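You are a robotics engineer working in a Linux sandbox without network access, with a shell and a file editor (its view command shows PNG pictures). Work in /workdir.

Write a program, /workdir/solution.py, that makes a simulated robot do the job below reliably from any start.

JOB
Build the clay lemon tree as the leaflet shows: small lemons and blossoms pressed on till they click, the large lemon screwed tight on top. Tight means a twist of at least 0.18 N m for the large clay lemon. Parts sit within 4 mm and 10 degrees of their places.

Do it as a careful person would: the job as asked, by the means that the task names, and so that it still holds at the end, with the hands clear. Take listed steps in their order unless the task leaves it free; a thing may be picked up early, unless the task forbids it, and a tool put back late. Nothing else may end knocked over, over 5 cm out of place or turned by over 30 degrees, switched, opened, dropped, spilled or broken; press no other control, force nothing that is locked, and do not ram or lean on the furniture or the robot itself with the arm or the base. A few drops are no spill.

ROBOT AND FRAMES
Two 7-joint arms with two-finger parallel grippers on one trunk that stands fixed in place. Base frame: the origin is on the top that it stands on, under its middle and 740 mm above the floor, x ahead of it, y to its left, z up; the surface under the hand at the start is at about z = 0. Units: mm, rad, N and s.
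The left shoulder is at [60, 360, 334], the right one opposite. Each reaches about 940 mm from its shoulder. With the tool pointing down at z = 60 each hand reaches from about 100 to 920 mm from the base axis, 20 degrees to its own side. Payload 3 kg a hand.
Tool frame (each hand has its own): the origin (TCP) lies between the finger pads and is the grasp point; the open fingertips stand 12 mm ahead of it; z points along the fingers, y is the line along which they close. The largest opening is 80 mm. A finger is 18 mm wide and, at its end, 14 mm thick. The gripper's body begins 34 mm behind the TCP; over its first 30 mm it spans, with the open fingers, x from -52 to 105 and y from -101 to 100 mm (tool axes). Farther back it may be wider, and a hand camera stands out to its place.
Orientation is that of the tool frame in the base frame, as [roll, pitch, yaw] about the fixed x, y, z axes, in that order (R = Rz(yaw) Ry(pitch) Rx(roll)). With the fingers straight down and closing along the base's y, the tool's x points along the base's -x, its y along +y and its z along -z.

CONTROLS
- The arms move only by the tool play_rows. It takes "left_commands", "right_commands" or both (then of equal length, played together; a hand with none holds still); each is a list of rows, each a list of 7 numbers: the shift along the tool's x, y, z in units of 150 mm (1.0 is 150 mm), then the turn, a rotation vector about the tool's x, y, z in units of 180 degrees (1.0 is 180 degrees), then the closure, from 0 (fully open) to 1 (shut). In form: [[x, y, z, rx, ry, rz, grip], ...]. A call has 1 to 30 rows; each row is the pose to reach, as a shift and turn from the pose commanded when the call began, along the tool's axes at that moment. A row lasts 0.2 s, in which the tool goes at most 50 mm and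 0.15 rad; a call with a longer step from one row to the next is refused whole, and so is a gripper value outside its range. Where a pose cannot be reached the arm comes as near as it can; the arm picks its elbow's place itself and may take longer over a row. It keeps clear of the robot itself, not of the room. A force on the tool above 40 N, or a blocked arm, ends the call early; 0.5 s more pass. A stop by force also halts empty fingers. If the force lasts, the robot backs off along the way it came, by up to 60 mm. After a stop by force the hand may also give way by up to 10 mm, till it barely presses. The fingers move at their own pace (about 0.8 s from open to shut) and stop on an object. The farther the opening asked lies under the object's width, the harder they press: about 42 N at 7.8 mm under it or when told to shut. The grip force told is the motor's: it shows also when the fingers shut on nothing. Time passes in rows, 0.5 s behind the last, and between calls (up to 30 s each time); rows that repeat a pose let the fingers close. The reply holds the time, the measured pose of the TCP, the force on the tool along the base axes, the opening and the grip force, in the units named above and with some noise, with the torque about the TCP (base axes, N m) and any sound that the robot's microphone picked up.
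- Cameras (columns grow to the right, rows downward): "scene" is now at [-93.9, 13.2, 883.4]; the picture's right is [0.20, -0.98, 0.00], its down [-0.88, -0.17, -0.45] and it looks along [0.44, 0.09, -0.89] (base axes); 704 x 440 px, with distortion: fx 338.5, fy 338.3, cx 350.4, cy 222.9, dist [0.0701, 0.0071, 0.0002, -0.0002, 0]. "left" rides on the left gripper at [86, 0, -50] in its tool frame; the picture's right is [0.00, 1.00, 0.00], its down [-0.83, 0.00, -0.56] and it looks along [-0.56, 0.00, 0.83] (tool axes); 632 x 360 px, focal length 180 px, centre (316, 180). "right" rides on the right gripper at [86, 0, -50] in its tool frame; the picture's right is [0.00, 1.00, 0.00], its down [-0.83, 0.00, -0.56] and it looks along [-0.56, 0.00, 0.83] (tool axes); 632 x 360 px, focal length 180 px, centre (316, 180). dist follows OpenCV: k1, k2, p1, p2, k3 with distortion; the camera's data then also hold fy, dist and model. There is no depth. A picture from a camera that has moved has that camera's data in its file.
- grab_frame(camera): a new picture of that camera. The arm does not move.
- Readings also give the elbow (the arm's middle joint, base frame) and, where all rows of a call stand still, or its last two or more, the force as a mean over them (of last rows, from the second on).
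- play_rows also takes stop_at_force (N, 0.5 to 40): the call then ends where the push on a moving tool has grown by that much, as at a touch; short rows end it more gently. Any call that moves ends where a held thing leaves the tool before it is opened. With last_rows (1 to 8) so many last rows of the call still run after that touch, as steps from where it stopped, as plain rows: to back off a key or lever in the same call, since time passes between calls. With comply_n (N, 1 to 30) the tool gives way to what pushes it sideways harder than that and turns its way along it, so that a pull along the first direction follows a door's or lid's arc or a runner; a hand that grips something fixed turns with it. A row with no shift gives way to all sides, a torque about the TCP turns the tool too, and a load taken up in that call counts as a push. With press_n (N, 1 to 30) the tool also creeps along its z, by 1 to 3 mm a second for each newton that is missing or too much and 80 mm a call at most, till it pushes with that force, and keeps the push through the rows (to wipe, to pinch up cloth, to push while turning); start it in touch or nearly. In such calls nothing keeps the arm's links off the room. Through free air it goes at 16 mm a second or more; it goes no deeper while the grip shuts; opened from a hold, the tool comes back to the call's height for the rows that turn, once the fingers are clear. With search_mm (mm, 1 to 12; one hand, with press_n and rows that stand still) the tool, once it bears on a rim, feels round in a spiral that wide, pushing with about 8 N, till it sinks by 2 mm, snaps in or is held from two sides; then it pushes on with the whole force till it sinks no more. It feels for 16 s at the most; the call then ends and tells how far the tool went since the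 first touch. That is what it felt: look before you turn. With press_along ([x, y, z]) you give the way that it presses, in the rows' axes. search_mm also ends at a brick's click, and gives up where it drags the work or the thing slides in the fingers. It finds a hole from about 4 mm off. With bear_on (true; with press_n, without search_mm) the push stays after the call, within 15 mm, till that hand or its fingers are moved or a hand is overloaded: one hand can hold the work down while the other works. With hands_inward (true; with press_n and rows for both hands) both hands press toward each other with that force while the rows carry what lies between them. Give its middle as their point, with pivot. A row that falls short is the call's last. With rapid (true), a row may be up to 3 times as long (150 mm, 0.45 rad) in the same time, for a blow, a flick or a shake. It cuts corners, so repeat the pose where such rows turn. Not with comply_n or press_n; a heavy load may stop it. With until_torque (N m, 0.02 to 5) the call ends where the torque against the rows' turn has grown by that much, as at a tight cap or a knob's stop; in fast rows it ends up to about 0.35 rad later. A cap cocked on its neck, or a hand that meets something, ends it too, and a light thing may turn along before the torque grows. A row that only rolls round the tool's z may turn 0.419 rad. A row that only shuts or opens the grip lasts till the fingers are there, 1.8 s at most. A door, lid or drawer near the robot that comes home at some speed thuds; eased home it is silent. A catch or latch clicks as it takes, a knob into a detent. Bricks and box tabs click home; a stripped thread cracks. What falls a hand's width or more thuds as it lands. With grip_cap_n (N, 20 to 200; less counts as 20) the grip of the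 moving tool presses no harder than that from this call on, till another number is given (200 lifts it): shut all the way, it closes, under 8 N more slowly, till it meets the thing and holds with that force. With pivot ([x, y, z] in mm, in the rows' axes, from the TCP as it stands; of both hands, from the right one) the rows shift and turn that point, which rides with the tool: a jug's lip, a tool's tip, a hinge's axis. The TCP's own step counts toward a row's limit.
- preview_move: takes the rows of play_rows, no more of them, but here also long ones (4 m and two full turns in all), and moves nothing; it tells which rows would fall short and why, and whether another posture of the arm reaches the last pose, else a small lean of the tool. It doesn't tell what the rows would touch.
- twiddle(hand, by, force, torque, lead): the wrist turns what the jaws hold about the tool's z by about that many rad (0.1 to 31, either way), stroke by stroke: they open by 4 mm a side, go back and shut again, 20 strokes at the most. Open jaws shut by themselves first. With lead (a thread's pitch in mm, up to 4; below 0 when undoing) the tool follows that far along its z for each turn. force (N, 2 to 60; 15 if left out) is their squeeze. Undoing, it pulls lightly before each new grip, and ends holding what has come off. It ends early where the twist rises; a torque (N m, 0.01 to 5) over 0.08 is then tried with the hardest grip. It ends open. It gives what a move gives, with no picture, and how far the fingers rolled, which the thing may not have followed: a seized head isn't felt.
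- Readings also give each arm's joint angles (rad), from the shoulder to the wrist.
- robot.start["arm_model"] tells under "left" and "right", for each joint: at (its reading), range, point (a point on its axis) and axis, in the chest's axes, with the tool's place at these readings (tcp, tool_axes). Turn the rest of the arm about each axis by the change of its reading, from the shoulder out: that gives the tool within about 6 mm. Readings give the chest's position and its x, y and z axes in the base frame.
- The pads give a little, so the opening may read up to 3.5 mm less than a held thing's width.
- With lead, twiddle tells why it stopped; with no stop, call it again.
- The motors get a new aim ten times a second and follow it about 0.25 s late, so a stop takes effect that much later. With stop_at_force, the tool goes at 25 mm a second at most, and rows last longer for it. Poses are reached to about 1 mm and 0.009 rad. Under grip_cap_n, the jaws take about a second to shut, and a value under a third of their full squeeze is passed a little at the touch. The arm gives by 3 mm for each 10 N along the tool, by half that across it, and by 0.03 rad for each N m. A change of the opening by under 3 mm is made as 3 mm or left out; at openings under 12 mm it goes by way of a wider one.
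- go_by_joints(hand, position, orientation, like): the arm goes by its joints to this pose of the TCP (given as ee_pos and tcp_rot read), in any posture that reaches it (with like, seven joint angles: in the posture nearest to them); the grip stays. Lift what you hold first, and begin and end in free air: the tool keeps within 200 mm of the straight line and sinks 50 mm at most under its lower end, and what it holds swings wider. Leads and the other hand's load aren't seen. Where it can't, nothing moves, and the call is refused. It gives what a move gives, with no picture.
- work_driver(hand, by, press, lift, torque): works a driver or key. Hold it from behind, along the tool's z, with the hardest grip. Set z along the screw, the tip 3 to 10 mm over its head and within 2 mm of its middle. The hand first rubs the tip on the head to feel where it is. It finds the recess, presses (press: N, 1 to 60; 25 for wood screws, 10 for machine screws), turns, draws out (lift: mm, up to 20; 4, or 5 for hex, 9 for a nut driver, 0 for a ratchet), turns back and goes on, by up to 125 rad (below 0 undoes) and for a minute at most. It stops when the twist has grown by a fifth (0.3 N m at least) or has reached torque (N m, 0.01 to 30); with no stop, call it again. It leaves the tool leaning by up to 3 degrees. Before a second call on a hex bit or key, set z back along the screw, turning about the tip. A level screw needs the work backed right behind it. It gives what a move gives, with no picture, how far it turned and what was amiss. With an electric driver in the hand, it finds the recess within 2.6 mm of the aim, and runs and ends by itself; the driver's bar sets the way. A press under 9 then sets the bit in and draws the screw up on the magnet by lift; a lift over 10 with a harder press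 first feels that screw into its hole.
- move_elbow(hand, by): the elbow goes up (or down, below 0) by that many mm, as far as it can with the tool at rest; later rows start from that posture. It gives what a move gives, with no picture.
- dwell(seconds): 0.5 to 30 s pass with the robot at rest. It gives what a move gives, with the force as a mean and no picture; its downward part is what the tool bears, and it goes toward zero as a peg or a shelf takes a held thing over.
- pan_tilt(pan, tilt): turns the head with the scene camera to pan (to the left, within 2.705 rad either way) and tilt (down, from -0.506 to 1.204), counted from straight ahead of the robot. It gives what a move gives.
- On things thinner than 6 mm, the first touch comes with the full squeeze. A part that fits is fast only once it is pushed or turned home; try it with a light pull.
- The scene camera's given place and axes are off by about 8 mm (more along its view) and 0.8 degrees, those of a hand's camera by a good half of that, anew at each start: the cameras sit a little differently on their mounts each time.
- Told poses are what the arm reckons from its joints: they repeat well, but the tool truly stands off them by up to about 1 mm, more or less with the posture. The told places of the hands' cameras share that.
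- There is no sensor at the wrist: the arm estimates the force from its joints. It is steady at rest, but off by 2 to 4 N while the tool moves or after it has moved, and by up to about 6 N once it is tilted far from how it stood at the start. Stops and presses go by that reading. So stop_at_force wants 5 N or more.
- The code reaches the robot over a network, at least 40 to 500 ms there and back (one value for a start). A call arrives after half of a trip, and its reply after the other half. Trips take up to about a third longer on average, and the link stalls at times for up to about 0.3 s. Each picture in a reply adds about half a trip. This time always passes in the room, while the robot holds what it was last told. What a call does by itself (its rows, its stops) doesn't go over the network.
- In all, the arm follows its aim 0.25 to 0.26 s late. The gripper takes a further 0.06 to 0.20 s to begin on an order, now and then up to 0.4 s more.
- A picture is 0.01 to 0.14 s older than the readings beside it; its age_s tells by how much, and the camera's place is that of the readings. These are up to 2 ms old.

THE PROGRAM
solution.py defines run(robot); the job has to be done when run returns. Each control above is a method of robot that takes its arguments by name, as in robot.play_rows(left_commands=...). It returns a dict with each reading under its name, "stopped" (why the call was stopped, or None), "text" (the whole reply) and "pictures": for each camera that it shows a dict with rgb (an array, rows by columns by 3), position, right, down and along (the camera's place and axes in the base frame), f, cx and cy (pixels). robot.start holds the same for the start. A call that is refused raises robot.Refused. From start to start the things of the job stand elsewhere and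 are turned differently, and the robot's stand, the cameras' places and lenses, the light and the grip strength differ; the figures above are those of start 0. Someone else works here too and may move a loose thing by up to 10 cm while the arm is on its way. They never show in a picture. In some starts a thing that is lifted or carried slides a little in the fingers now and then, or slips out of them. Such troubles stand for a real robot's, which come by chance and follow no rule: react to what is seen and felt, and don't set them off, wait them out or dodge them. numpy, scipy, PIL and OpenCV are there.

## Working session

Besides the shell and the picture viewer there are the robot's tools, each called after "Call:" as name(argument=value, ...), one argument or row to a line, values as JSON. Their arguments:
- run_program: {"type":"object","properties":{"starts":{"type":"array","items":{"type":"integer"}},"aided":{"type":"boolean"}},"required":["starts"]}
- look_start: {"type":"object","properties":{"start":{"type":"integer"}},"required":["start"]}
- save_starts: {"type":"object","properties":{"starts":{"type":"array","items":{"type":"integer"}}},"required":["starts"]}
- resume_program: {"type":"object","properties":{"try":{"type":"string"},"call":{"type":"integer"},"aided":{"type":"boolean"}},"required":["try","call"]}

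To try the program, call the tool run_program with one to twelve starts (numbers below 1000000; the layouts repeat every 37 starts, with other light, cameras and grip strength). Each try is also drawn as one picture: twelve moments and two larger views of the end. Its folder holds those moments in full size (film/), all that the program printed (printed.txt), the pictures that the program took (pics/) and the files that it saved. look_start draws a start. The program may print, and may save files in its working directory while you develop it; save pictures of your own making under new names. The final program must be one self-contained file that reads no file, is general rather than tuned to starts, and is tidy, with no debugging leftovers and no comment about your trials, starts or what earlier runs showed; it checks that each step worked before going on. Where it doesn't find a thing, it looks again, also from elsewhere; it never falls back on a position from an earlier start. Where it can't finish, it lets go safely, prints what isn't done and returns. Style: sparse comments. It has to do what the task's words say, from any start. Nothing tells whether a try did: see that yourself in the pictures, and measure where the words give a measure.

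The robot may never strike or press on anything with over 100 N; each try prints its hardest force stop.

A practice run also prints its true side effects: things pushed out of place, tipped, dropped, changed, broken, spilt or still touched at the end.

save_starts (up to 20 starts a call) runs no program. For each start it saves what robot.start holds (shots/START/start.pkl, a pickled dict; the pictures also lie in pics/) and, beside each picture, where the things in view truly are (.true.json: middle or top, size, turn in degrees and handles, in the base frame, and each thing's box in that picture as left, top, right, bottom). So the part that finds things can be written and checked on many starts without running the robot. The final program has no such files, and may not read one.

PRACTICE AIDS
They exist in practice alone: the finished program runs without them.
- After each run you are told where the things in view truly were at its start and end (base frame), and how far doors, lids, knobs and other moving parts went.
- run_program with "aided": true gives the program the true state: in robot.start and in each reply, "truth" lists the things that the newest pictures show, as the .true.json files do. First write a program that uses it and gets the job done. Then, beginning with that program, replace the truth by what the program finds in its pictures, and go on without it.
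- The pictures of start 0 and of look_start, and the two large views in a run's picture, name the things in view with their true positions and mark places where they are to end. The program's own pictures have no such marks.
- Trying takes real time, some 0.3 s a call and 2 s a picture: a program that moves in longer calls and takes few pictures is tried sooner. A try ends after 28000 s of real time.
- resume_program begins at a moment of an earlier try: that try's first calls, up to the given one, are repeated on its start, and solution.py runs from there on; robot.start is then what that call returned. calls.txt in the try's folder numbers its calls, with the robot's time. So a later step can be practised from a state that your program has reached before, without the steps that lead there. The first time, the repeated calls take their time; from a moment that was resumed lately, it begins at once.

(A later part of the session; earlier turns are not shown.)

```bash
cd /workdir && wc -l src/*.py dev/*.py && cat src/a_geom.py src/b_kin.py src/c_world.py
```

```text
  136 src/a_geom.py
   47 src/b_kin.py
  130 src/c_world.py
  210 src/d_arm.py
   63 src/e_calib.py
   93 src/f_shapes.py
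  141 src/g_fit.py
   86 src/h_plan.py
   35 dev/base.py
   34 dev/e1.py
   15 dev/e2.py
   55 dev/e3.py
    4 dev/e3r.py
   24 dev/e4r.py
   33 dev/fake.py
   23 dev/lib.py
   15 dev/mont.py
   19 dev/stats.py
   11 dev/t.py
   12 dev/t_board.py
    9 dev/t_cal.py
   39 dev/t_dim.py
   32 dev/t_dim2.py
   17 dev/t_dim3.py
   21 dev/t_fing.py
   18 dev/t_kin.py
    9 dev/t_lin.py
   12 dev/t_links.py
   11 dev/t_pot.py
   13 dev/t_reach.py
   38 dev/t_self.py
   17 dev/t_wall.py
   16 dev/topview.py
   57 dev/x_arm.py
   24 dev/x_rig.py
 1519 total
"""Builds the clay lemon tree with two arms, guided by the hand cameras."""
import itertools
from dataclasses import dataclass, field, replace

import cv2
import numpy as np
from scipy import ndimage
from scipy.optimize import least_squares
from scipy.spatial.transform import Rotation

X, Y, Z = np.eye(3)
DOWN = np.diag([-1.0, 1.0, -1.0])
deg = np.radians


class Trouble(Exception):
    """A step did not work; it may be tried again."""


# ---------------------------------------------------------------- geometry

def unit(v):
    v = np.asarray(v, float)
    return v / np.maximum(np.linalg.norm(v, axis=-1, keepdims=True), 1e-12)


def norm(v):
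    return np.linalg.norm(v, axis=-1)


def turn(v):
    return Rotation.from_rotvec(v).as_matrix()


def turn_of(R):
    return Rotation.from_matrix(R).as_rotvec()


def angle(a, b):
    return np.arccos(np.clip(unit(a) @ unit(b), -1, 1))


def heading(a):
    return np.array([np.cos(a), np.sin(a), 0.0])


def swing(a, b):
    """The shortest turn that takes direction a to b."""
    n = np.cross(a, b)
    if norm(n) < 1e-9:
        n = np.cross(a, X if abs(a[0]) < 0.9 else Y)
    return turn(unit(n) * angle(a, b))


def tool_axes(yaw, lean=0.0):
    """Fingers down, the camera towards yaw + pi; a positive lean tips the wrist towards yaw."""
    return turn(Z * yaw) @ turn(Y * lean) @ DOWN


class Pose:
    def __init__(self, p=(0, 0, 0), R=None):
        self.p = np.array(p, float)
        self.R = np.eye(3) if R is None else np.array(R, float)

    def __matmul__(self, other):
        if isinstance(other, Pose):
            return Pose(self.p + self.R @ other.p, self.R @ other.R)
        return np.asarray(other, float) @ self.R.T + self.p

    def inv(self):
        return Pose(-self.R.T @ self.p, self.R.T)

    def moved(self, shift):
        return Pose(self.p + shift, self.R)

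    def turned(self, rotvec, about=None):
        about = self.p if about is None else about
        R = turn(rotvec)
        return Pose(about + R @ (self.p - about), R @ self.R)

    @property
    def axis(self):
        return self.R[:, 2]

    @property
    def yaw(self):
        return np.arctan2(self.R[1, 0], self.R[0, 0])


class View:
    """A picture with the pose of its camera (x right, y down, z along)."""

    def __init__(self, picture, correction=None):
        self.rgb = np.ascontiguousarray(picture['rgb'][..., :3])
        self.f, self.centre = picture['f'], np.array([picture['cx'], picture['cy']], float) - 0.5
        if 'dist' in picture:
            K = np.array([[self.f, 0, self.centre[0]], [0, picture.get('fy', self.f), self.centre[1]], [0, 0, 1]])
            square = K.copy()
            square[1, 1] = self.f
            self.rgb = cv2.undistort(self.rgb, K, np.array(picture['dist'], float), None, square)
        axes = np.column_stack([picture[k] for k in ('right', 'down', 'along')])
        self.told = Pose(picture['position'], Rotation.from_matrix(axes).as_matrix())
        self.pose = self.told @ (correction or Pose())
        self.smooth = cv2.GaussianBlur(self.rgb.astype(np.float32), (0, 0), 0.5)
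        self.tool = self.gap = None
        self.balance, self.maps, self.screens = np.ones(3), {}, []

    def depth(self, points):
        return (np.asarray(points) - self.pose.p) @ self.pose.axis

    def project(self, points):
        c = (np.asarray(points) - self.pose.p) @ self.pose.R
        return c[..., :2] / np.maximum(c[..., 2:], 1e-3) * self.f + self.centre

    def ray(self, pixels):
        xy = (np.asarray(pixels, float) - self.centre) / self.f
        return unit(np.concatenate([xy, np.ones_like(xy[..., :1])], -1) @ self.pose.R.T)

    def at_height(self, pixels, z):
        ray = self.ray(pixels)
        return self.pose.p + ray * ((z - self.pose.p[2]) / np.minimum(ray[..., 2:], -1e-3))

    def inside(self, pixels, margin=0):
        size = np.array(self.rgb.shape[1::-1])
        return np.all((pixels >= margin) & (pixels <= size - 1 - margin), -1)

    def hidden(self, points, pixels):
        """Which points lie behind the camera's own fingers or behind one of the screens."""
        if 'hand' not in self.maps:
            self.maps['hand'] = hand_mask(self, 1)
        rows, columns = np.clip(np.round(pixels).astype(int), 0, np.array(self.rgb.shape[1::-1]) - 1).T[::-1]
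        hidden = self.maps['hand'][rows, columns]
        for screen in self.screens:
            hidden = hidden | screen(self.pose.p, points)
        return hidden


# ---------------------------------------------------------------- kinematics

class Chain:
    """Forward and inverse kinematics of one arm, for many postures at once."""

    def __init__(self, model, chest):
        self.at = np.array(model['at'])
        self.low, self.high = np.array(model['range']).T
        self.points = chest @ np.array(model['point'])
        self.axes = unit(np.array(model['axis']) @ chest.R.T)
        self.tool = chest @ Pose(model['tcp'], Rotation.from_matrix(np.array(model['tool_axes']).T).as_matrix())
        self.skew = np.array([np.cross(np.eye(3), a) for a in self.axes])

    def forward(self, q):
        """Tool places and axes, and the joints' points and axes."""
        change = np.atleast_2d(q) - self.at
        R, p = np.tile(np.eye(3), (len(change), 1, 1)), np.zeros((len(change), 3))
        points, axes = [], []
        for i, K in enumerate(self.skew):
            points.append(R @ self.points[i] + p)
            axes.append(R @ self.axes[i])
            a = change[:, i, None, None]
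            R = R @ (np.eye(3) + np.sin(a) * K + (1 - np.cos(a)) * (K @ K))
            p = points[-1] - R @ self.points[i]
        return R @ self.tool.p + p, R @ self.tool.R, np.stack(points, 1), np.stack(axes, 1)

    def inverse(self, p, R, seed, steps=40):
        """Postures near the seeds that keep off the joint limits, and which of them reach their pose."""
        q = np.array(seed, float)
        low, high = self.low + 0.06, self.high - 0.06
        for step in range(steps + 1):
            at, axes_now, points, axes = self.forward(q)
            error = np.hstack([(p - at) / 300, turn_of(R @ axes_now.transpose(0, 2, 1))])
            if step == steps:
                break
            J = np.concatenate([np.cross(axes, at[:, None] - points) / 300, axes], 2)
            inverse = J @ np.linalg.inv(J.transpose(0, 2, 1) @ J + 1e-3 * np.eye(6))
            relief = 0.4 * (np.maximum(low + 0.3 - q, 0) - np.maximum(q - high + 0.3, 0)) * (step < steps - 6)
            change = relief + np.einsum('nij,nj->ni', inverse, error - np.einsum('nij,ni->nj', J, relief))
            change *= np.minimum(1, 0.4 / np.maximum(np.abs(change).max(1, keepdims=True), 1e-9))
            q = np.clip(q + change, low, high)
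        return q, norm(error) < 3e-3

    def slack(self, q):
        return np.minimum(q - self.low, self.high - q).min(-1)


# ---------------------------------------------------------------- room and clearances

BOARD_TOP, POT_HALF, POT_TOP, ROD_TOP, SILL = 9.0, 55.0, 60.0, 200.0, 195.0
CORNERS = np.array(list(itertools.product((-1, 1), repeat=3)))
NO_BALLS = np.zeros((0, 4))


def balls(points, radius):
    points = np.reshape(points, (-1, 3))
    return np.column_stack([points, np.broadcast_to(radius, len(points))])


def chain_of_balls(a, b, radius, spacing=None):
    count = int(np.ceil(norm(np.subtract(b, a)) / (spacing or radius))) + 1
    return balls(np.linspace(a, b, count), radius)


def place_balls(pose, local):
    return balls(pose @ local[:, :3], local[:, 3])


def box_distance(points, half):
    d = np.abs(points) - half
    return norm(np.maximum(d, 0)) + np.minimum(d.max(-1), 0)


def hand_boxes(gap):
    """Middles, half sizes and roundings of boxes that cover a hand, in its tool frame."""
    boxes = [(-20, 20, -101, 101, -52, -34, 2), (-26, 26, -101, 101, -77, -48, 2), (-32, 32, -101, 101, -104, -72, 6),
             (-53, -26, -17, 17, -85, -47, 0), (75, 113, -15, 15, -87, -47, 12), (28, 58, -6, 6, -104, -78, 5),
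             (52, 84, -6, 6, -92, -64, 5), (-11, 11, -gap / 2, gap / 2, -36, -28, 1), (-30, 30, -92, 92, -148, -100, 15), (-50, 50, -50, 50, -305, -92, 40)]
    for inner, outer, back, front, wide in ((0, 14.5, -9, 12, 9), (4, 21, -18, -7, 10), (8, 28, -36, -16, 11)):
        boxes += [(-wide, wide, gap / 2 + inner, gap / 2 + outer, back, front, 1),
                  (-wide, wide, -gap / 2 - outer, -gap / 2 - inner, back, front, 1)]
    boxes = np.array(boxes, float)
    low, high, rounding = boxes[:, 0:6:2], boxes[:, 1:6:2], boxes[:, 6]
    return (low + high) / 2, (high - low) / 2 - rounding[:, None], rounding


def box_gaps(p, R, gap, obstacles):
    """Least distance between the hand at each pose and the balls."""
    middles, halves, rounding = hand_boxes(gap)
    least = np.full(len(p), 1e3)
    local = np.einsum('nmi,nij->nmj', obstacles[None, :, :3] - p[:, None], R)
    near = box_distance(local - (30, 0, -140), (90, 105, 165)) - obstacles[:, 3] < 30
    poses, which = np.nonzero(near)
    d = box_distance(local[poses, which][:, None] - middles, halves) - rounding
    np.minimum.at(least, poses, d.min(1) - obstacles[which, 3])
    return least


class Room:
    """What stands still: table, boards, pot, walls and leaflet."""

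    def __init__(self):
        self.window = np.array([600.0, -500.0])
        self.boards = []
        self.pot = None

    def floor(self, points):
        """Height of the table or of a board under these points."""
        points = np.asarray(points, float)
        z = np.zeros(points.shape[:-1])
        for pose, half in self.boards:
            z[np.all(np.abs(pose.inv() @ points)[..., :2] < half[:2], -1)] = BOARD_TOP
        return z

    def wall_distance(self, points):
        x, y, z = np.moveaxis(points, -1, 0)
        front, end = self.window
        frame = np.hypot(np.maximum(front - x, 0), np.maximum(SILL - z, 0))
        off_leaflet = np.maximum.reduce([(front - 175 - x) * 0.86 + z * 0.51, z - 270, end + 335 - y, y - end - 810])
        counter = np.maximum(end + 1080 - y, z - 150)
        shelf = np.maximum.reduce([end + 1080 - y, front - 260 - x, 330 - z])
        return np.minimum.reduce([front + 20 - x, y - end + 20, frame, off_leaflet, counter, shelf])

    def distance(self, points):
        d = np.minimum(self.wall_distance(points), points[..., 2])
        for pose, half in self.boards:
            d = np.minimum(d, box_distance(pose.inv() @ points, half))
        if self.pot is not None:
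            d = np.minimum(d, box_distance(self.pot.inv() @ points, (POT_HALF, POT_HALF, POT_TOP)))
        return d

    def edges(self):
        """Balls along the rod and the edges that could reach between the corners of the hand."""
        front, end = self.window
        found = [chain_of_balls((front - 175, y, 0), (front - 17, y, 262), 8, 12) for y in (end + 345, end + 800)]
        if self.pot is not None:
            rim = [(a * (POT_HALF - 4), b * (POT_HALF - 4), POT_TOP - 4) for a, b in ((1, 1), (1, -1), (-1, -1), (-1, 1))]
            local = [chain_of_balls(rim[i - 1], rim[i], 5, 8) for i in range(4)]
            local += [chain_of_balls(corner, corner * (X + Y), 5, 8) for corner in rim]
            local += [chain_of_balls(Z * POT_TOP, Z * (ROD_TOP - 20), 5.7), chain_of_balls(Z * 180, Z * (ROD_TOP - 3), 3.5)]
            found.append(place_balls(self.pot, np.vstack(local)))
        return np.vstack(found)

    def hand_gaps(self, p, R, gap, obstacles, load=NO_BALLS):
        """Least distance of the hand, and of its load, from the room and the obstacles at each pose."""
        middles, halves, rounding = hand_boxes(gap)
        corners = balls(middles[:, None] + CORNERS * halves[:, None], np.repeat(rounding, 8))
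        corners = np.vstack([corners, load])
        points = np.einsum('nij,mj->nmi', R, corners[:, :3]) + p[:, None]
        least = np.minimum((self.distance(points) - corners[:, 3]).min(1), box_gaps(p, R, gap, obstacles))
        if len(load):
            least = np.minimum(least, ball_gaps(points[:, -len(load):], load[:, 3], obstacles))
        return least


def ball_gaps(points, radii, obstacles):
    """Least distance between each set of balls and the obstacles."""
    low, high = points.min((0, 1)) - radii.max() - 40, points.max((0, 1)) + radii.max() + 40
    obstacles = obstacles[np.all((obstacles[:, :3] + obstacles[:, 3:] > low) & (obstacles[:, :3] - obstacles[:, 3:] < high), 1)]
    if not len(obstacles):
        return np.full(len(points), 1e3)
    squares = (points ** 2).sum(-1)[..., None] + (obstacles[:, :3] ** 2).sum(-1) - 2 * points @ obstacles[:, :3].T
    return (np.sqrt(np.maximum(squares, 0)) - radii[:, None] - obstacles[:, 3]).min((1, 2))


LINK_RADII = np.array([58] * 4 + [64] * 3 + [58] * 3 + [60, 58] + [42, 38] + [56, 54])
FOREARM = 12


def link_points(points, axes, side):
    """Middles of balls that cover the shoulder, the upper arm, the elbow, the forearm and the wrist."""
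    shoulder, bend, elbow, wrist = points[:, 1], points[:, 2], points[:, 3], points[:, 5]
    upper = [shoulder + axes[:, 1] * k for k in (-72, -30, 30, 72)] + [shoulder + (bend - shoulder) * k for k in (0.35, 0.6, 0.85)]
    root = wrist - axes[:, 4] * np.einsum('ni,ni->n', wrist - elbow, axes[:, 4])[:, None]
    fore = [root + (wrist - root) * k - axes[:, 5] * side * out for k, out in ((0.2, 0), (0.42, 8), (0.62, 50), (0.8, 82), (1, 0), (1, 76))]
    return np.stack(upper + [elbow + axes[:, 3] * k for k in (-54, 0, 54)] + fore, 1)
```

```bash
cd /workdir && cat src/d_arm.py src/e_calib.py
```

```text
# ---------------------------------------------------------------- an arm

OPEN = 80.0
REST = np.array([0, -0.7, 0, 1.85, 0, 1.95, -0.4])


class Arm:
    def __init__(self, rig, name):
        self.rig, self.name = rig, name
        start = rig.robot.start
        self.chain = Chain(start['arm_model'][name], Pose(start['chest position'], np.array(start['chest axes']).T))
        self.shoulder = self.chain.points[0]
        self.side = np.sign(self.shoulder[1])
        self.closure = 1 - min(self.gap / OPEN, 1) if self.gap < 78 else 0.0
        self.correction = Pose()
        self.mount = None
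        self.load = NO_BALLS
        self.look()

    def reading(self, key):
        return self.rig.state[f'{self.name}_{key}']

    @property
    def pose(self):
        return Pose(self.reading('ee_pos'), Rotation.from_euler('xyz', self.reading('tcp_rot')).as_matrix())

    @property
    def q(self):
        return np.array(self.reading('joint angles'))

    @property
    def gap(self):
        return self.reading('finger_gap')

    @property
    def force(self):
        return np.array(self.reading('ft_force'))

    @property
    def other(self):
        return self.rig.arms[self.rig.arms[0] is self]

    @property
    def camera(self):
        return self.mount @ self.correction

    def look(self):
        view = View(self.rig.robot.grab_frame(camera=self.name)['pictures'][self.name], self.correction)
        if self.mount is None:
            self.mount = self.pose.inv() @ view.told
        view.tool, view.gap, view.arm = view.told @ self.mount.inv(), self.gap, self
        return view

    def aim(self, target, distance, yaw, lean):
        """The tool pose from which the camera sees the target in the middle of its picture."""
        R = tool_axes(yaw, lean)
        return Pose(target - R @ (self.mount.p + self.mount.axis * distance), R)

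    # clearances

    def column(self):
        """Balls that cover what the hand must keep off on the robot's own stand."""
        foot = self.shoulder * (X + Y)
        plate = [foot + (x, y, 15) for x in (-35, -85) for y in (-30, 30)]
        return np.vstack([chain_of_balls(foot + Z * 130, self.shoulder, 60, 25), chain_of_balls(foot + Z * 10, foot + Z * 90, 96, 20), balls(plate, 96),
                          chain_of_balls((15, 0, 20), (15, 0, 70), 55, 25), chain_of_balls((-10, 0, 90), (-60, 0, 800), 42, 35),
                          balls((-90, 0, 880), 110)])

    def body(self):
        p, R, points, axes = self.chain.forward(self.q)
        hand = [(0, y, -75, 48) for y in (-70, 0, 70)] + [(0, y, -10, 30) for y in (-35, 35)] + [(92, 0, -67, 25)]
        hand += [(0, 0, z, 55) for z in (-130, -190, -250)]
        return np.vstack([balls(link_points(points, axes, self.side)[0], LINK_RADII), self.column(),
                          place_balls(Pose(p[0], R[0]), np.vstack([hand, self.load]))])

    def link_gaps(self, q, obstacles):
        """Least distance of the arm's links from the room, the obstacles and the robot itself."""
        p, R, points, axes = self.chain.forward(q)
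        links = link_points(points, axes, self.side)
        least = np.minimum((self.rig.room.distance(links) - LINK_RADII).min(1), ball_gaps(links, LINK_RADII, obstacles))
        least = np.minimum(least, ball_gaps(links, LINK_RADII, self.other.body()) - 10)
        return np.minimum(least, ball_gaps(links[:, FOREARM:], LINK_RADII[FOREARM:], self.column()) - 5)

    def hand_gaps(self, p, R, gap, obstacles, load=NO_BALLS):
        robot = np.vstack([self.column(), self.other.body()]) + (0, 0, 0, 4)
        return self.rig.room.hand_gaps(p, R, gap, np.vstack([obstacles, robot]), load)

    def gaps(self, q, obstacles):
        p, R = self.chain.forward(q)[:2]
        return np.minimum(self.hand_gaps(p, R, self.gap, obstacles, self.load), self.link_gaps(q, obstacles))

    def postures(self, ways, obstacles):
        """For each way, a list of tool poses, the best posture at its first pose and that posture's cost."""
        p, R = np.array([[t.p for t in way] for way in ways]), np.array([[t.R for t in way] for way in ways])
        bearing = -self.side * np.arctan2(*(p[:, 0] - self.shoulder).T[1::-1])
        swivels = [(s, r) for s in (-1.5, -0.7, 0, 0.7, 1.5) for r in (-2.7, -0.8, 1.1)]
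        seeds = np.array([[self.q] + [(b + s, -0.3, -s * 0.8, 2.3, 0, 1.1, r) for s, r in swivels] for b in bearing])
        q = np.clip(seeds.reshape(-1, 7), self.chain.low + 0.1, self.chain.high - 0.1)
        cost, first = np.zeros(len(q)), None
        for k in range(p.shape[1]):
            before = q
            q, reached = self.chain.inverse(np.repeat(p[:, k], seeds.shape[1], 0), np.repeat(R[:, k], seeds.shape[1], 0),
                                            q, 12 if k else 40)
            first = first if k else q
            cost[~reached | (k > 0) & (np.abs(q - before).max(1) > 1.0)] = np.inf
            live = np.isfinite(cost)
            if not live.any():
                break
            room = self.link_gaps(q[live], obstacles)
            strain = 12 * np.maximum(0.4 - self.chain.slack(q[live]), 0) + 0.06 * np.maximum(50 - room, 0)
            strain += 6 * np.maximum(0.3 - np.abs(q[live, 5] - np.pi), 0) + 4 * np.maximum(0.9 - q[live, 3], 0)
            cost[live] = np.where(room < 12, np.inf, np.maximum(cost[live], strain))
        cost += 0.15 * norm((first - self.q) * (1, 1, 1, 1, 1, 1, 0.5)) + 0.3 * np.abs(first[:, 2]) + 0.2 * np.abs(first[:, 4])
        cost, first = cost.reshape(len(ways), -1), first.reshape(len(ways), -1, 7)
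        best = cost.argmin(1)
        return first[np.arange(len(ways)), best], cost.min(1)

    # moves

    def rows(self, target, step=45.0):
        now = self.pose
        shift, spin = now.R.T @ (target.p - now.p), turn_of(now.R.T @ target.R)
        count = int(max(1, np.ceil(norm(shift) / step), np.ceil(norm(spin) / 0.14)))
        return [[*(shift * k / count / 150).tolist(), *(spin * k / count / np.pi).tolist(), self.closure] for k in range(1, count + 1)]

    def play(self, rows, **options):
        return self.rig.call('play_rows', **{self.name + '_commands': rows}, **options)

    def still(self, count=1, **options):
        return self.play([[0, 0, 0, 0, 0, 0, self.closure]] * count, **options)

    def line(self, target, step=45.0, within=2.5, **options):
        """Goes straight to the target; tells why it was stopped, if it was."""
        for _ in range(4):
            stopped = self.play(self.rows(target, step)[:30], **options)['stopped']
            if stopped or norm(self.pose.p - target.p) < within:
                return stopped
        if norm(self.pose.p - target.p) > 2.5:
            raise Trouble(f'the {self.name} arm fell short')

    def can_follow(self, target):
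        rows = self.rows(target, max(10.0, norm(target.p - self.pose.p) / 29))
        return 'fall short' not in self.rig.robot.preview_move(**{self.name + '_commands': rows[:30]})['text']

    def set_gap(self, gap, **options):
        self.closure = float(np.clip(1 - gap / OPEN, 0, 1))
        return self.still(**options)

    def route(self, goal, obstacles):
        """Postures from here to the goal, joined by free straight lines of the joints."""
        start = self.q
        ends = self.gaps(np.array([start, goal]), obstacles)

        def free(a, b):
            q = np.linspace(a, b, int(np.abs(b - a).max() / 0.05) + 3)
            away = np.minimum(ends[0] + 40 * np.abs(q - start).max(1), ends[1] + 40 * np.abs(q - goal).max(1))
            wanted = np.minimum(22, away - 3)
            return all(np.all(self.gaps(q[part], obstacles) > wanted[part]) for part in (np.s_[2::5], np.s_[:]))

        def raised(q, lift):
            p, R = self.chain.forward(q)[:2]
            inward = unit((330 - p[0, 0], self.side * 150 - p[0, 1], 0)) * lift * 0.3
            return self.chain.inverse(p + Z * lift + inward, R, [q], 12)[0][0]

        if free(start, goal):
            return [goal]
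        middle = (start + goal) / 2
        ways = [[raised(middle, lift)] for lift in (60, 130)]
        for lift in (70, 140, 220):
            up, down = raised(start, lift), raised(goal, lift)
            ways += [[up], [down], [up, down], [up, raised((up + down) / 2, 80), down]]
        random = np.random.default_rng(0)
        for spread in np.linspace(0.2, 0.9, 60):
            via = np.clip((up + down) / 2 + random.normal(0, spread, 7), self.chain.low + 0.2, self.chain.high - 0.2)
            ways += [[via], [up, via, down]]
        for way in ways:
            if np.all(self.gaps(np.array(way), obstacles) > 22) and all(map(free, [start] + way, way + [goal])):
                return way + [goal]
        raise Trouble(f'no free way for the {self.name} arm')

    def swing_to(self, q, target=None, splits=2):
        p, R = self.chain.forward(q)[:2]
        target = target or Pose(p[0], R[0])
        try:
            reply = self.rig.call('go_by_joints', hand=self.name, position=target.p.tolist(), like=q.tolist(),
                                  orientation=Rotation.from_matrix(target.R).as_euler('xyz').tolist())
        except self.rig.robot.Refused as refusal:
            if not splits:
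                raise Trouble(f'move refused: {refusal}')
            self.swing_to((self.q + q) / 2, None, splits - 1)
            return self.swing_to(q, target, splits - 1)
        if reply['stopped']:
            raise Trouble(f'move stopped: {reply["stopped"]}')

    def travel(self, target, q=None):
        obstacles = self.rig.obstacles()
        if q is None:
            (q,), (cost,) = self.postures([[target]], obstacles)
            if not np.isfinite(cost):
                raise Trouble(f'the {self.name} arm cannot reach {target.p.round()}')
        way = self.route(q, obstacles)
        for via in way[:-1]:
            self.swing_to(via)
        self.swing_to(q, target)

    def park(self):
        if np.abs(self.q - REST).max() > 0.2:
            for via in self.route(REST, self.rig.obstacles()):
                self.swing_to(via)

# ---------------------------------------------------------------- hand cameras

def hand_mask(view, grow=3):
    """Where the camera's own fingers and palm stand in its picture."""
    mask = np.zeros(view.rgb.shape[:2], np.uint8)
    middles, halves, rounding = hand_boxes(view.gap)
    for i in range(-6, 0):
        pixels = view.project(view.tool @ (middles[i] + CORNERS * (halves[i] + rounding[i])))
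        cv2.fillConvexPoly(mask, cv2.convexHull(np.round(pixels).astype(np.int32)), 1)
    mask[-16:] = 1
    return cv2.dilate(mask, np.ones((2 * grow + 1,) * 2, np.uint8)) > 0


def features(view):
    grey = cv2.cvtColor(view.rgb, cv2.COLOR_RGB2GRAY)
    grey = cv2.normalize(cv2.GaussianBlur(grey, (0, 0), 0.5), None, 0, 255, cv2.NORM_MINMAX)
    sift = cv2.SIFT_create(1500, contrastThreshold=0.015, enable_precise_upscale=True)
    points, looks = sift.detectAndCompute(grey, (~hand_mask(view, 10)).astype(np.uint8))
    if looks is None or len(points) < 2:
        return np.zeros((0, 2)), None
    return np.array([k.pt for k in points]), np.sqrt(looks / looks.sum(1, keepdims=True))


def calibrate(views):
    """How the camera truly sits on its mount, from the same spots seen in several pictures."""
    found = [features(v) for v in views]
    first, second, rays = [], [], []
    for i, j in itertools.combinations([k for k, f in enumerate(found) if f[1] is not None], 2):
        for best, rival in cv2.BFMatcher().knnMatch(found[i][1], found[j][1], k=2):
            if best.distance < 0.8 * rival.distance:
                first.append(i)
                second.append(j)
                rays.append([(*(found[k][0][n] - views[k].centre) / views[k].f, 1) for k, n in ((i, best.queryIdx), (j, best.trainIdx))])
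    if len(rays) < 60:
        raise Trouble('too few spots to calibrate the camera')
    first, second, rays = np.array(first), np.array(second), np.array(rays)
    spread = np.concatenate([[0.01] * 3, [5.0] * 3, np.tile([0.0008] * 3 + [0.35] * 3, len(views))])

    def misses(x):
        shifts = (x * spread).reshape(-1, 6)
        mount, *own = [Pose(s[3:], turn(s[:3])) for s in shifts]
        poses = [v.told @ mount @ o for v, o in zip(views, own)]
        p, R = np.array([c.p for c in poses]), np.array([c.R for c in poses])
        a, b = np.einsum('nij,nj->ni', R[first], rays[:, 0]), np.einsum('nij,nj->ni', R[second], rays[:, 1])
        base = p[second] - p[first]
        slope_a = np.einsum('nij,ni->nj', R[first], np.cross(b, base))[:, :2]
        slope_b = np.einsum('nij,ni->nj', R[second], np.cross(base, a))[:, :2]
        return (a * np.cross(b, base)).sum(1) / np.hypot(norm(slope_a), norm(slope_b)) * views[0].f

    x = np.zeros(len(spread))
    for gate in (10, 6, 3, 1.5, 1, 0.8, 0.8):
        miss = misses(x)
        weight = (np.abs(miss) < 2 * gate) / np.sqrt(1 + (3 * miss / gate) ** 2) / max(gate / 2, 0.6)
        J = np.column_stack([(misses(x + d) - miss) / 0.01 for d in np.eye(len(x)) * 0.01]) * weight[:, None]
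        x -= np.linalg.solve(J.T @ J + np.eye(len(x)), J.T @ (miss * weight) + x)
    agreeing = np.abs(misses(x)) < 0.8
    doubt = np.sqrt(np.diag(np.linalg.inv(J.T @ J + np.eye(len(x))))) * spread
    if agreeing.sum() < 50:
        raise Trouble('the pictures do not agree on the camera')
    shift = (x * spread)[:6]
    return Pose(shift[3:], turn(shift[:3])), doubt[3:6].max()
```

```bash
cd /workdir && cat src/f_shapes.py src/g_fit.py src/h_plan.py
```

```text
# ---------------------------------------------------------------- the parts' shapes

def lathe(profile, at=(0, 0, 0), sides=24):
    a = np.arange(sides) * 2 * np.pi / sides
    return np.array([(r * np.cos(t), r * np.sin(t), z) for r, z in profile for t in a]) + at


def oval(radius, half_length, middle, low, high, rings=15):
    z = middle - half_length * np.cos(np.linspace(*np.arccos(np.clip((middle - np.array([low, high])) / half_length, -1, 1)), rings))
    return lathe(zip(radius * np.sqrt(np.maximum(1 - ((z - middle) / half_length) ** 2, 0)), z), sides=32)


def brick(low, high):
    return np.array(list(itertools.product(*zip(low, high))), float)


def spun(points, a):
    return np.asarray(points, float) @ turn(Z * a).T


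@dataclass(eq=False)
class Shape:
    """A part in its own frame: the origin is the mouth of its hole, z is its axis."""
    name: str
    pieces: list
    balls: np.ndarray
    waist: float = 0.0
    width: float = 0.0
    height: float = 0.0
    pegs: list = field(default_factory=list)


def lemon_shape(name, width, length, waist, height, nub):
    pieces = [('yellow', oval(width / 2, length / 2, waist, 0, waist + length / 2)),
              ('yellow', lathe([(nub * 1.2, height - nub * 1.6), (nub * 0.85, height - nub * 0.6), (nub * 0.4, height)], sides=12))]
    cover = np.vstack([balls(Z * waist, width / 2), balls([Z * (waist + k * length / 6) for k in (-1, 1)], width * 0.43),
                       balls(Z * (height - nub), nub)])
    return Shape(name, pieces, cover, waist, width, height)


def trunk_shape(name, height):
    rims = balls(lathe([(8, 3), (8, height - 3)], sides=8), 3.5)
    return Shape(name, [('brown', lathe([(10.7, 0), (10.7, height)]))],
                 np.vstack([chain_of_balls(Z * 10.5, Z * max(height - 10.5, 10.5), 11, 5), rims]), height / 2, 22, height)


def blossom_shape(socket=7.4, neck=11.9, top=20.9, reach=15.2, lobe=5.3, eye=3.9):
    pieces = [('green', lathe([(socket - 1, 0), (socket, 1.5), (socket, neck)])),
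              ('white', lathe([(socket, neck), (10, top - 1.5), (10, top)])), ('yellow', oval(eye, 3.0, top, top, top + 2.9, 4))]
    petals = [heading(k * 2 * np.pi / 5) * (reach - lobe) for k in range(5)]
    pieces += [('white', np.vstack([lathe([(lobe, top - 1.5), (lobe, top)], at, 12), lathe([(socket / 2, neck)], unit(at) * socket / 2, 6)]))
               for at in petals]
    cover = np.vstack([balls(Z * 7, 7.5), balls(Z * 15, 8), balls(np.add(petals, Z * 18), 5)])
    return Shape('blossom', pieces, cover, top - 1.5, 27, 21)


def branch_shape(name, arms, leaves, leaf, hub=(12.6, 18.0), cup=(8.1, 9.0), twig=(3.3, 6.3)):
    """Arms: colour, bearing, radius, peg radius and peg top. Leaf: root, tip, half width and height."""
    pieces, cover, pegs = [('brown', lathe([(hub[0], 0), hub]))], [balls(lathe([(7, 9)], sides=6), 8)], []
    for colour, bearing, radius, thick, top in arms:
        at = heading(bearing) * radius
        pieces += [('brown', spun(brick((hub[0], -twig[0], 1), (radius - cup[0], twig[0], twig[1])), bearing)),
                   (colour, lathe([(cup[0], 0), cup], at)),
                   (colour, lathe([(thick, cup[1]), (thick, top - 1.5), (thick - 1, top)], at, 12))]
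        cover += [chain_of_balls(unit(at) * 16 + Z * 4, at + Z * 4, 4, 8), balls(at + Z * 4, 8.5), balls(at + Z * (top - 3), 3.5)]
        pegs.append((colour, at + Z * cup[1]))
    root, tip, half, z = leaf
    along = np.linspace(0, 1, 13)
    blade = np.array([(root + (tip - root) * k, side * half * np.sin(np.pi * k ** 0.85) ** 0.85, z) for k in along for side in (-1, 1)])
    for bearing in leaves:
        pieces.append(('green', spun(blade, bearing)))
        cover.append(balls(spun(blade[2:-1], bearing), 2.5))
    return Shape(name, pieces, np.vstack(cover), hub[1] - 4, 2 * hub[0], hub[1], pegs)


def pot_shape(rim=53.7, skirt=51.5, soil=45.9, rod=3.9, shoulder=183.5, tip=2.7, top=POT_TOP):
    pieces = [('blue', brick((-rim, -rim, skirt), (rim, rim, top))), ('soil', brick((-soil, -soil, top), (soil, soil, top + 0.2))),
              ('steel', brick((-rod, -rod, top), (rod, rod, shoulder))),
              ('steel', lathe([(tip, shoulder + 3), (tip, ROD_TOP - 1), (tip - 1, ROD_TOP)], sides=12))]
    return Shape('pot', pieces, NO_BALLS)


QUARTERS = np.arange(4) * np.pi / 2
LEMON = lemon_shape('small lemon', 31, 42.2, 19.3, 43.6, 5.2)
BIG_LEMON = lemon_shape('large lemon', 42, 56.5, 27.6, 60, 7.4)
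LONG_TRUNK, SHORT_TRUNK = trunk_shape('long trunk piece', 36), trunk_shape('short trunk piece', 18)
BLOSSOM = blossom_shape()
BIG_BRANCH = branch_shape('large branch', [('white', a, 74, 2.5, 20) for a in QUARTERS] + [('yellow', a + np.pi / 4, 70, 3.5, 20) for a in QUARTERS],
                          (np.arange(8) + 0.5) * np.pi / 4, (24.2, 92.6, 11.8, 2.7))
SMALL_BRANCH = branch_shape('small branch', [('yellow', a, 46, 3.5, 20) for a in QUARTERS], QUARTERS + np.pi / 4, (11.2, 65, 13, 2.9))
POT = pot_shape()


# ---------------------------------------------------------------- fitting shapes to outlines

def ramp(x, low, high):
    return np.clip((x - low) / (high - low), 0, 1)


def colour_map(view, colour):
    """How much each pixel looks like the named colour, from 0 to 1."""
    if colour not in view.maps:
        image = cv2.GaussianBlur(view.rgb.astype(np.float32), (0, 0), 0.6) * view.balance.astype(np.float32)
        r, g, b = np.moveaxis(image, -1, 0)
        warm, tint = (r - g) / (g + 12), (g - b) / (g + 12)
        around = cv2.resize(cv2.medianBlur(cv2.dilate(view.rgb[::4, ::4, 1], np.ones((5, 5))), 9), g.shape[::-1])
        light = g / (around + 5.0)
        view.maps[colour] = np.float32({
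            'yellow': lambda: ramp(tint, 0.30, 0.52) * ramp(warm, -0.12, -0.02) * ramp(warm, 0.5, 0.38) * ramp(g, 15, 35),
            'green': lambda: ramp(-warm, 0.04, 0.18) * ramp(tint, -0.04, 0.06),
            'blue': lambda: ramp((b - r) / (b + 12), 0.15, 0.38),
            'brown': lambda: ramp(warm - 0.6 * tint, 0.0, 0.1) * ramp(light, 0.85, 0.6),
            'soil': lambda: ramp((b - r) / (b + 12), 0.3, 0.05),
            'wood': lambda: ramp(tint + warm, 0.1, 0.22) * ramp(tint, 0.5, 0.36) * ramp(light, 0.35, 0.55),
            'white': lambda: ramp(np.abs(tint + 0.03) + np.abs(warm), 0.26, 0.1) * ramp(light, 0.4, 0.95),
            'steel': lambda: ramp(np.abs(tint) + np.abs(warm), 0.3, 0.12),
            'dark': lambda: ramp(light, 0.8, 0.3),
        }[colour]())
    return view.maps[colour]


def sample(image, pixels):
    return cv2.remap(image, np.float32(pixels), None, cv2.INTER_LINEAR, borderMode=cv2.BORDER_REPLICATE)


def outline(shape, pose, view, others=()):
    """Points of the shape, in its own frame, where its outline can be seen, with their normals and colours."""
    drawn = [(colour, local, pose @ local) for colour, local in shape.pieces]
    drawn += [(colour, None, at @ local) for other, at in others for colour, local in other.pieces]
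    colours = np.array([colour for colour, _, _ in drawn] + [''])
    nearness = np.array([-norm(world.mean(0) - view.pose.p) for _, _, world in drawn] + [-np.inf])
    canvas = np.full(view.rgb.shape[:2], -1, np.int16)
    found = []
    for index in np.argsort(nearness[:-1]):
        _, local, world = drawn[index]
        if view.depth(world).min() < 15:
            continue
        pixels = view.project(world)
        hull = cv2.convexHull(np.float32(pixels), returnPoints=False)[:, 0]
        cv2.fillConvexPoly(canvas, np.int32(np.round(np.clip(pixels[hull], -4e3, 4e3) * 8)), int(index), shift=3)
        if local is not None:
            ring = np.append(hull, hull[0])
            sides = np.diff(pixels[ring], axis=0)
            length = np.concatenate([[0], np.cumsum(norm(sides))])
            at = np.linspace(0, length[-1], int(np.clip(length[-1] / 1.5, 8, 240)), endpoint=False)
            k = np.searchsorted(length, at, 'right') - 1
            part = ((at - length[k]) / (length[k + 1] - length[k]))[:, None]
            found.append((local[ring[k]] * (1 - part) + local[ring[k + 1]] * part, unit(sides[k, ::-1] * (1, -1)), np.full(len(k), index)))
    if not found:
        return np.zeros((0, 3)), np.zeros((0, 2)), colours[:0]
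    points, normals, owner = map(np.concatenate, zip(*found))
    pixels = view.project(pose @ points)
    keep = view.inside(pixels, 5)
    points, normals, owner, pixels = points[keep], normals[keep], owner[keep], pixels[keep]
    inner, outer = (np.round(pixels + normals * step).astype(int)[:, ::-1].T for step in (-0.8, 1.8))
    within, beyond = canvas[tuple(inner)], canvas[tuple(outer)]
    keep = ((colours[within] == colours[owner]) | (nearness[within] < nearness[owner])) & (colours[beyond] != colours[owner])
    keep &= (nearness[beyond] < nearness[owner] + 6) & ~view.hidden(pose @ points, pixels)
    return points[keep], normals[keep], colours[owner[keep]]


def find_edges(view, pixels, normals, colours, reach):
    """How far along its normal each outline point finds an edge of its colour, and how clear that edge is."""
    steps = np.arange(-reach - 2, reach + 2.01, 0.5)
    lines = pixels[:, None] + normals[:, None] * steps[:, None]
    rgb = sample(view.smooth, lines)
    slope = norm(rgb[:, 2:] - rgb[:, :-2]) / (rgb.mean((1, 2))[:, None] + 30)
    like = np.zeros(lines.shape[:2])
    for colour in set(colours):
        like[colours == colour] = sample(colour_map(view, colour), lines[colours == colour])
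    inner, outer = like[:, 1:-7], like[:, 7:-1]
    loose = np.isin(colours, ('white', 'steel'))[:, None]
    fall = np.where(loose, inner * (1 - 0.6 * outer), inner - outer)
    here = slope[:, 3:-3]
    peak = (here >= slope[:, 2:-4]) & (here >= slope[:, 4:-2])
    strength = peak * np.maximum(fall, 0) * np.sqrt(np.minimum(here / 0.25, 2.5)) * ramp(here, 0.025, 0.07)
    best = np.argmax(strength * np.exp(-0.4 * (steps[4:-4] / reach) ** 2), 1)
    rows = np.arange(len(best))
    a, b, c = (slope[rows, best + k] for k in (2, 3, 4))
    shift = steps[4:-4][best] + 0.25 * np.clip((c - a) / np.maximum(2 * b - a - c, 1e-6), -1, 1)
    return shift, ramp(strength[rows, best], 0.05, 0.4)


@dataclass
class Fit:
    pose: Pose
    score: float
    points: int


def fit(shape, pose, views, prior, reach=(5, 3, 1.5), others=()):
    """Moves the shape till its outline lies on the edges in the views; the reach is in mm."""
    centre = Z * shape.waist
    score = count = 0
    for distance in reach:
        seen = []
        for view in views:
            scale = view.f / max(view.depth(pose @ centre), 30)
            points, normals, colours = outline(shape, pose, view, others)
            if len(points):
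                pixels = view.project(pose @ points)
                width = np.clip(np.round(distance * scale), 2, 24)
                shift, weight = find_edges(view, pixels, normals, colours, width)
                seen.append((view, points, normals, (pixels * normals).sum(1) + shift, weight, np.full(len(shift), width)))
        if not seen:
            return Fit(pose, 0.0, 0)
        weight, width = (np.concatenate([s[k] for s in seen]) for k in (4, 5))

        def misses(at):
            return np.concatenate([(view.project(at @ points) * normals).sum(1) - edge for view, points, normals, edge, *_ in seen])

        def nudged(step):
            return pose.turned(step[:3] / 30, pose @ centre).moved(step[3:])

        for tolerance in (0.8, 0.45, 0.25):
            miss, off = misses(pose), prior(pose)
            trials = [nudged(step) for step in np.eye(6) * 0.05]
            J = np.column_stack([misses(t) - miss for t in trials]) / 0.05
            K = np.column_stack([prior(t) - off for t in trials]) / 0.05
            trust = weight / (1 + (miss / (width * tolerance)) ** 2) ** 2
            pose = nudged(-np.linalg.solve(J.T * trust @ J + K.T @ K + 0.02 * np.eye(6), J.T * trust @ miss + K.T @ off))
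        count = len(weight)
        score = float(np.mean(weight * np.exp(-0.5 * (misses(pose) / 0.8) ** 2)))
    return Fit(pose, score, count)


def near(pose, shift, tilt, spin=1.0):
    """A prior that holds a pose within about that shift (mm, by axis), tilt and spin (rad) of the given one."""
    def prior(at):
        twist = pose.R.T @ turn_of(at.R @ pose.R.T)
        return np.concatenate([(at.p - pose.p) / shift, twist / (tilt, tilt, spin)])
    return prior



# ---------------------------------------------------------------- choosing grasps

@dataclass(eq=False)
class Part:
    shape: Shape
    pose: Pose
    placed: bool = False

    @property
    def centre(self):
        return self.pose @ (Z * self.shape.waist)

    @property
    def balls(self):
        return place_balls(self.pose, self.shape.balls)

    @property
    def tilt(self):
        return angle(self.pose.axis, Z)


@dataclass
class Option:
    """A tool pose to go to from above, with the posture for the start of that approach."""
    cost: float
    arm: Arm = None
    tool: Pose = None
    q: np.ndarray = None
    gap: float = 0.0
    goal: object = None
    lift: float = 50.0

    @property
    def above(self):
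        return self.tool.moved(rising(self.tool.R) * self.lift)


NOTHING = Option(np.inf)
SPINS = np.arange(24) * np.pi / 12


def rising(R):
    """The way up that does not lead across the fingers."""
    return unit(Z - R[..., 1] * R[..., 2:, 1])


def level_frame(pose):
    """The same axis and origin, spun so that y is level."""
    across = np.cross(Z, pose.axis)
    y = unit(across) if norm(across) > 0.05 else unit(Y - pose.axis * pose.axis[1])
    return Pose(pose.p, np.column_stack([np.cross(y, pose.axis), y, pose.axis]))


def grip(shape, spin, lean, back=0.0):
    """A tool pose in the part's own frame."""
    R = tool_axes(spin, lean)
    height = shape.waist
    if shape.pegs:
        height = 8 + 12 * np.cos(lean) + 9 * abs(np.sin(lean))
    return Pose(Z * height - R[:, 2] * back, R)


def best_option(arm, candidates, obstacles, load=NO_BALLS, limit=np.inf):
    """The cheapest of the candidates that leaves the hand and the arm clear all the way down."""
    for gap in {c.gap for c in candidates}:
        group = [c for c in candidates if c.gap == gap]
        p, R = np.array([c.tool.p for c in group]), np.array([c.tool.R for c in group])
        least = np.full(len(group), 1e3)
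        up = rising(R) * np.array([[c.lift] for c in group])
        for share in (0, 0.2, 0.4, 0.7, 1):
            live = least > 1
            if live.any():
                room = arm.hand_gaps(p[live] + up[live] * share, R[live], gap, obstacles, load if share == 1 else NO_BALLS)
                least[live] = np.minimum(least[live], room)
        for c, room in zip(group, least):
            c.cost = c.cost + 0.06 * max(8 - room, 0) ** 2 if room > 1 else np.inf
    queue = sorted((c for c in candidates if c.cost < limit), key=lambda c: c.cost)
    best = NOTHING
    while queue and queue[0].cost + 0.5 < min(best.cost, limit):
        batch, queue = queue[:16], queue[16:]
        for c, q, cost in zip(batch, *arm.postures([[c.above, c.tool] for c in batch], obstacles)):
            if c.cost + cost < min(best.cost, limit):
                best = replace(c, cost=c.cost + cost, arm=arm, q=q)
    return best
```

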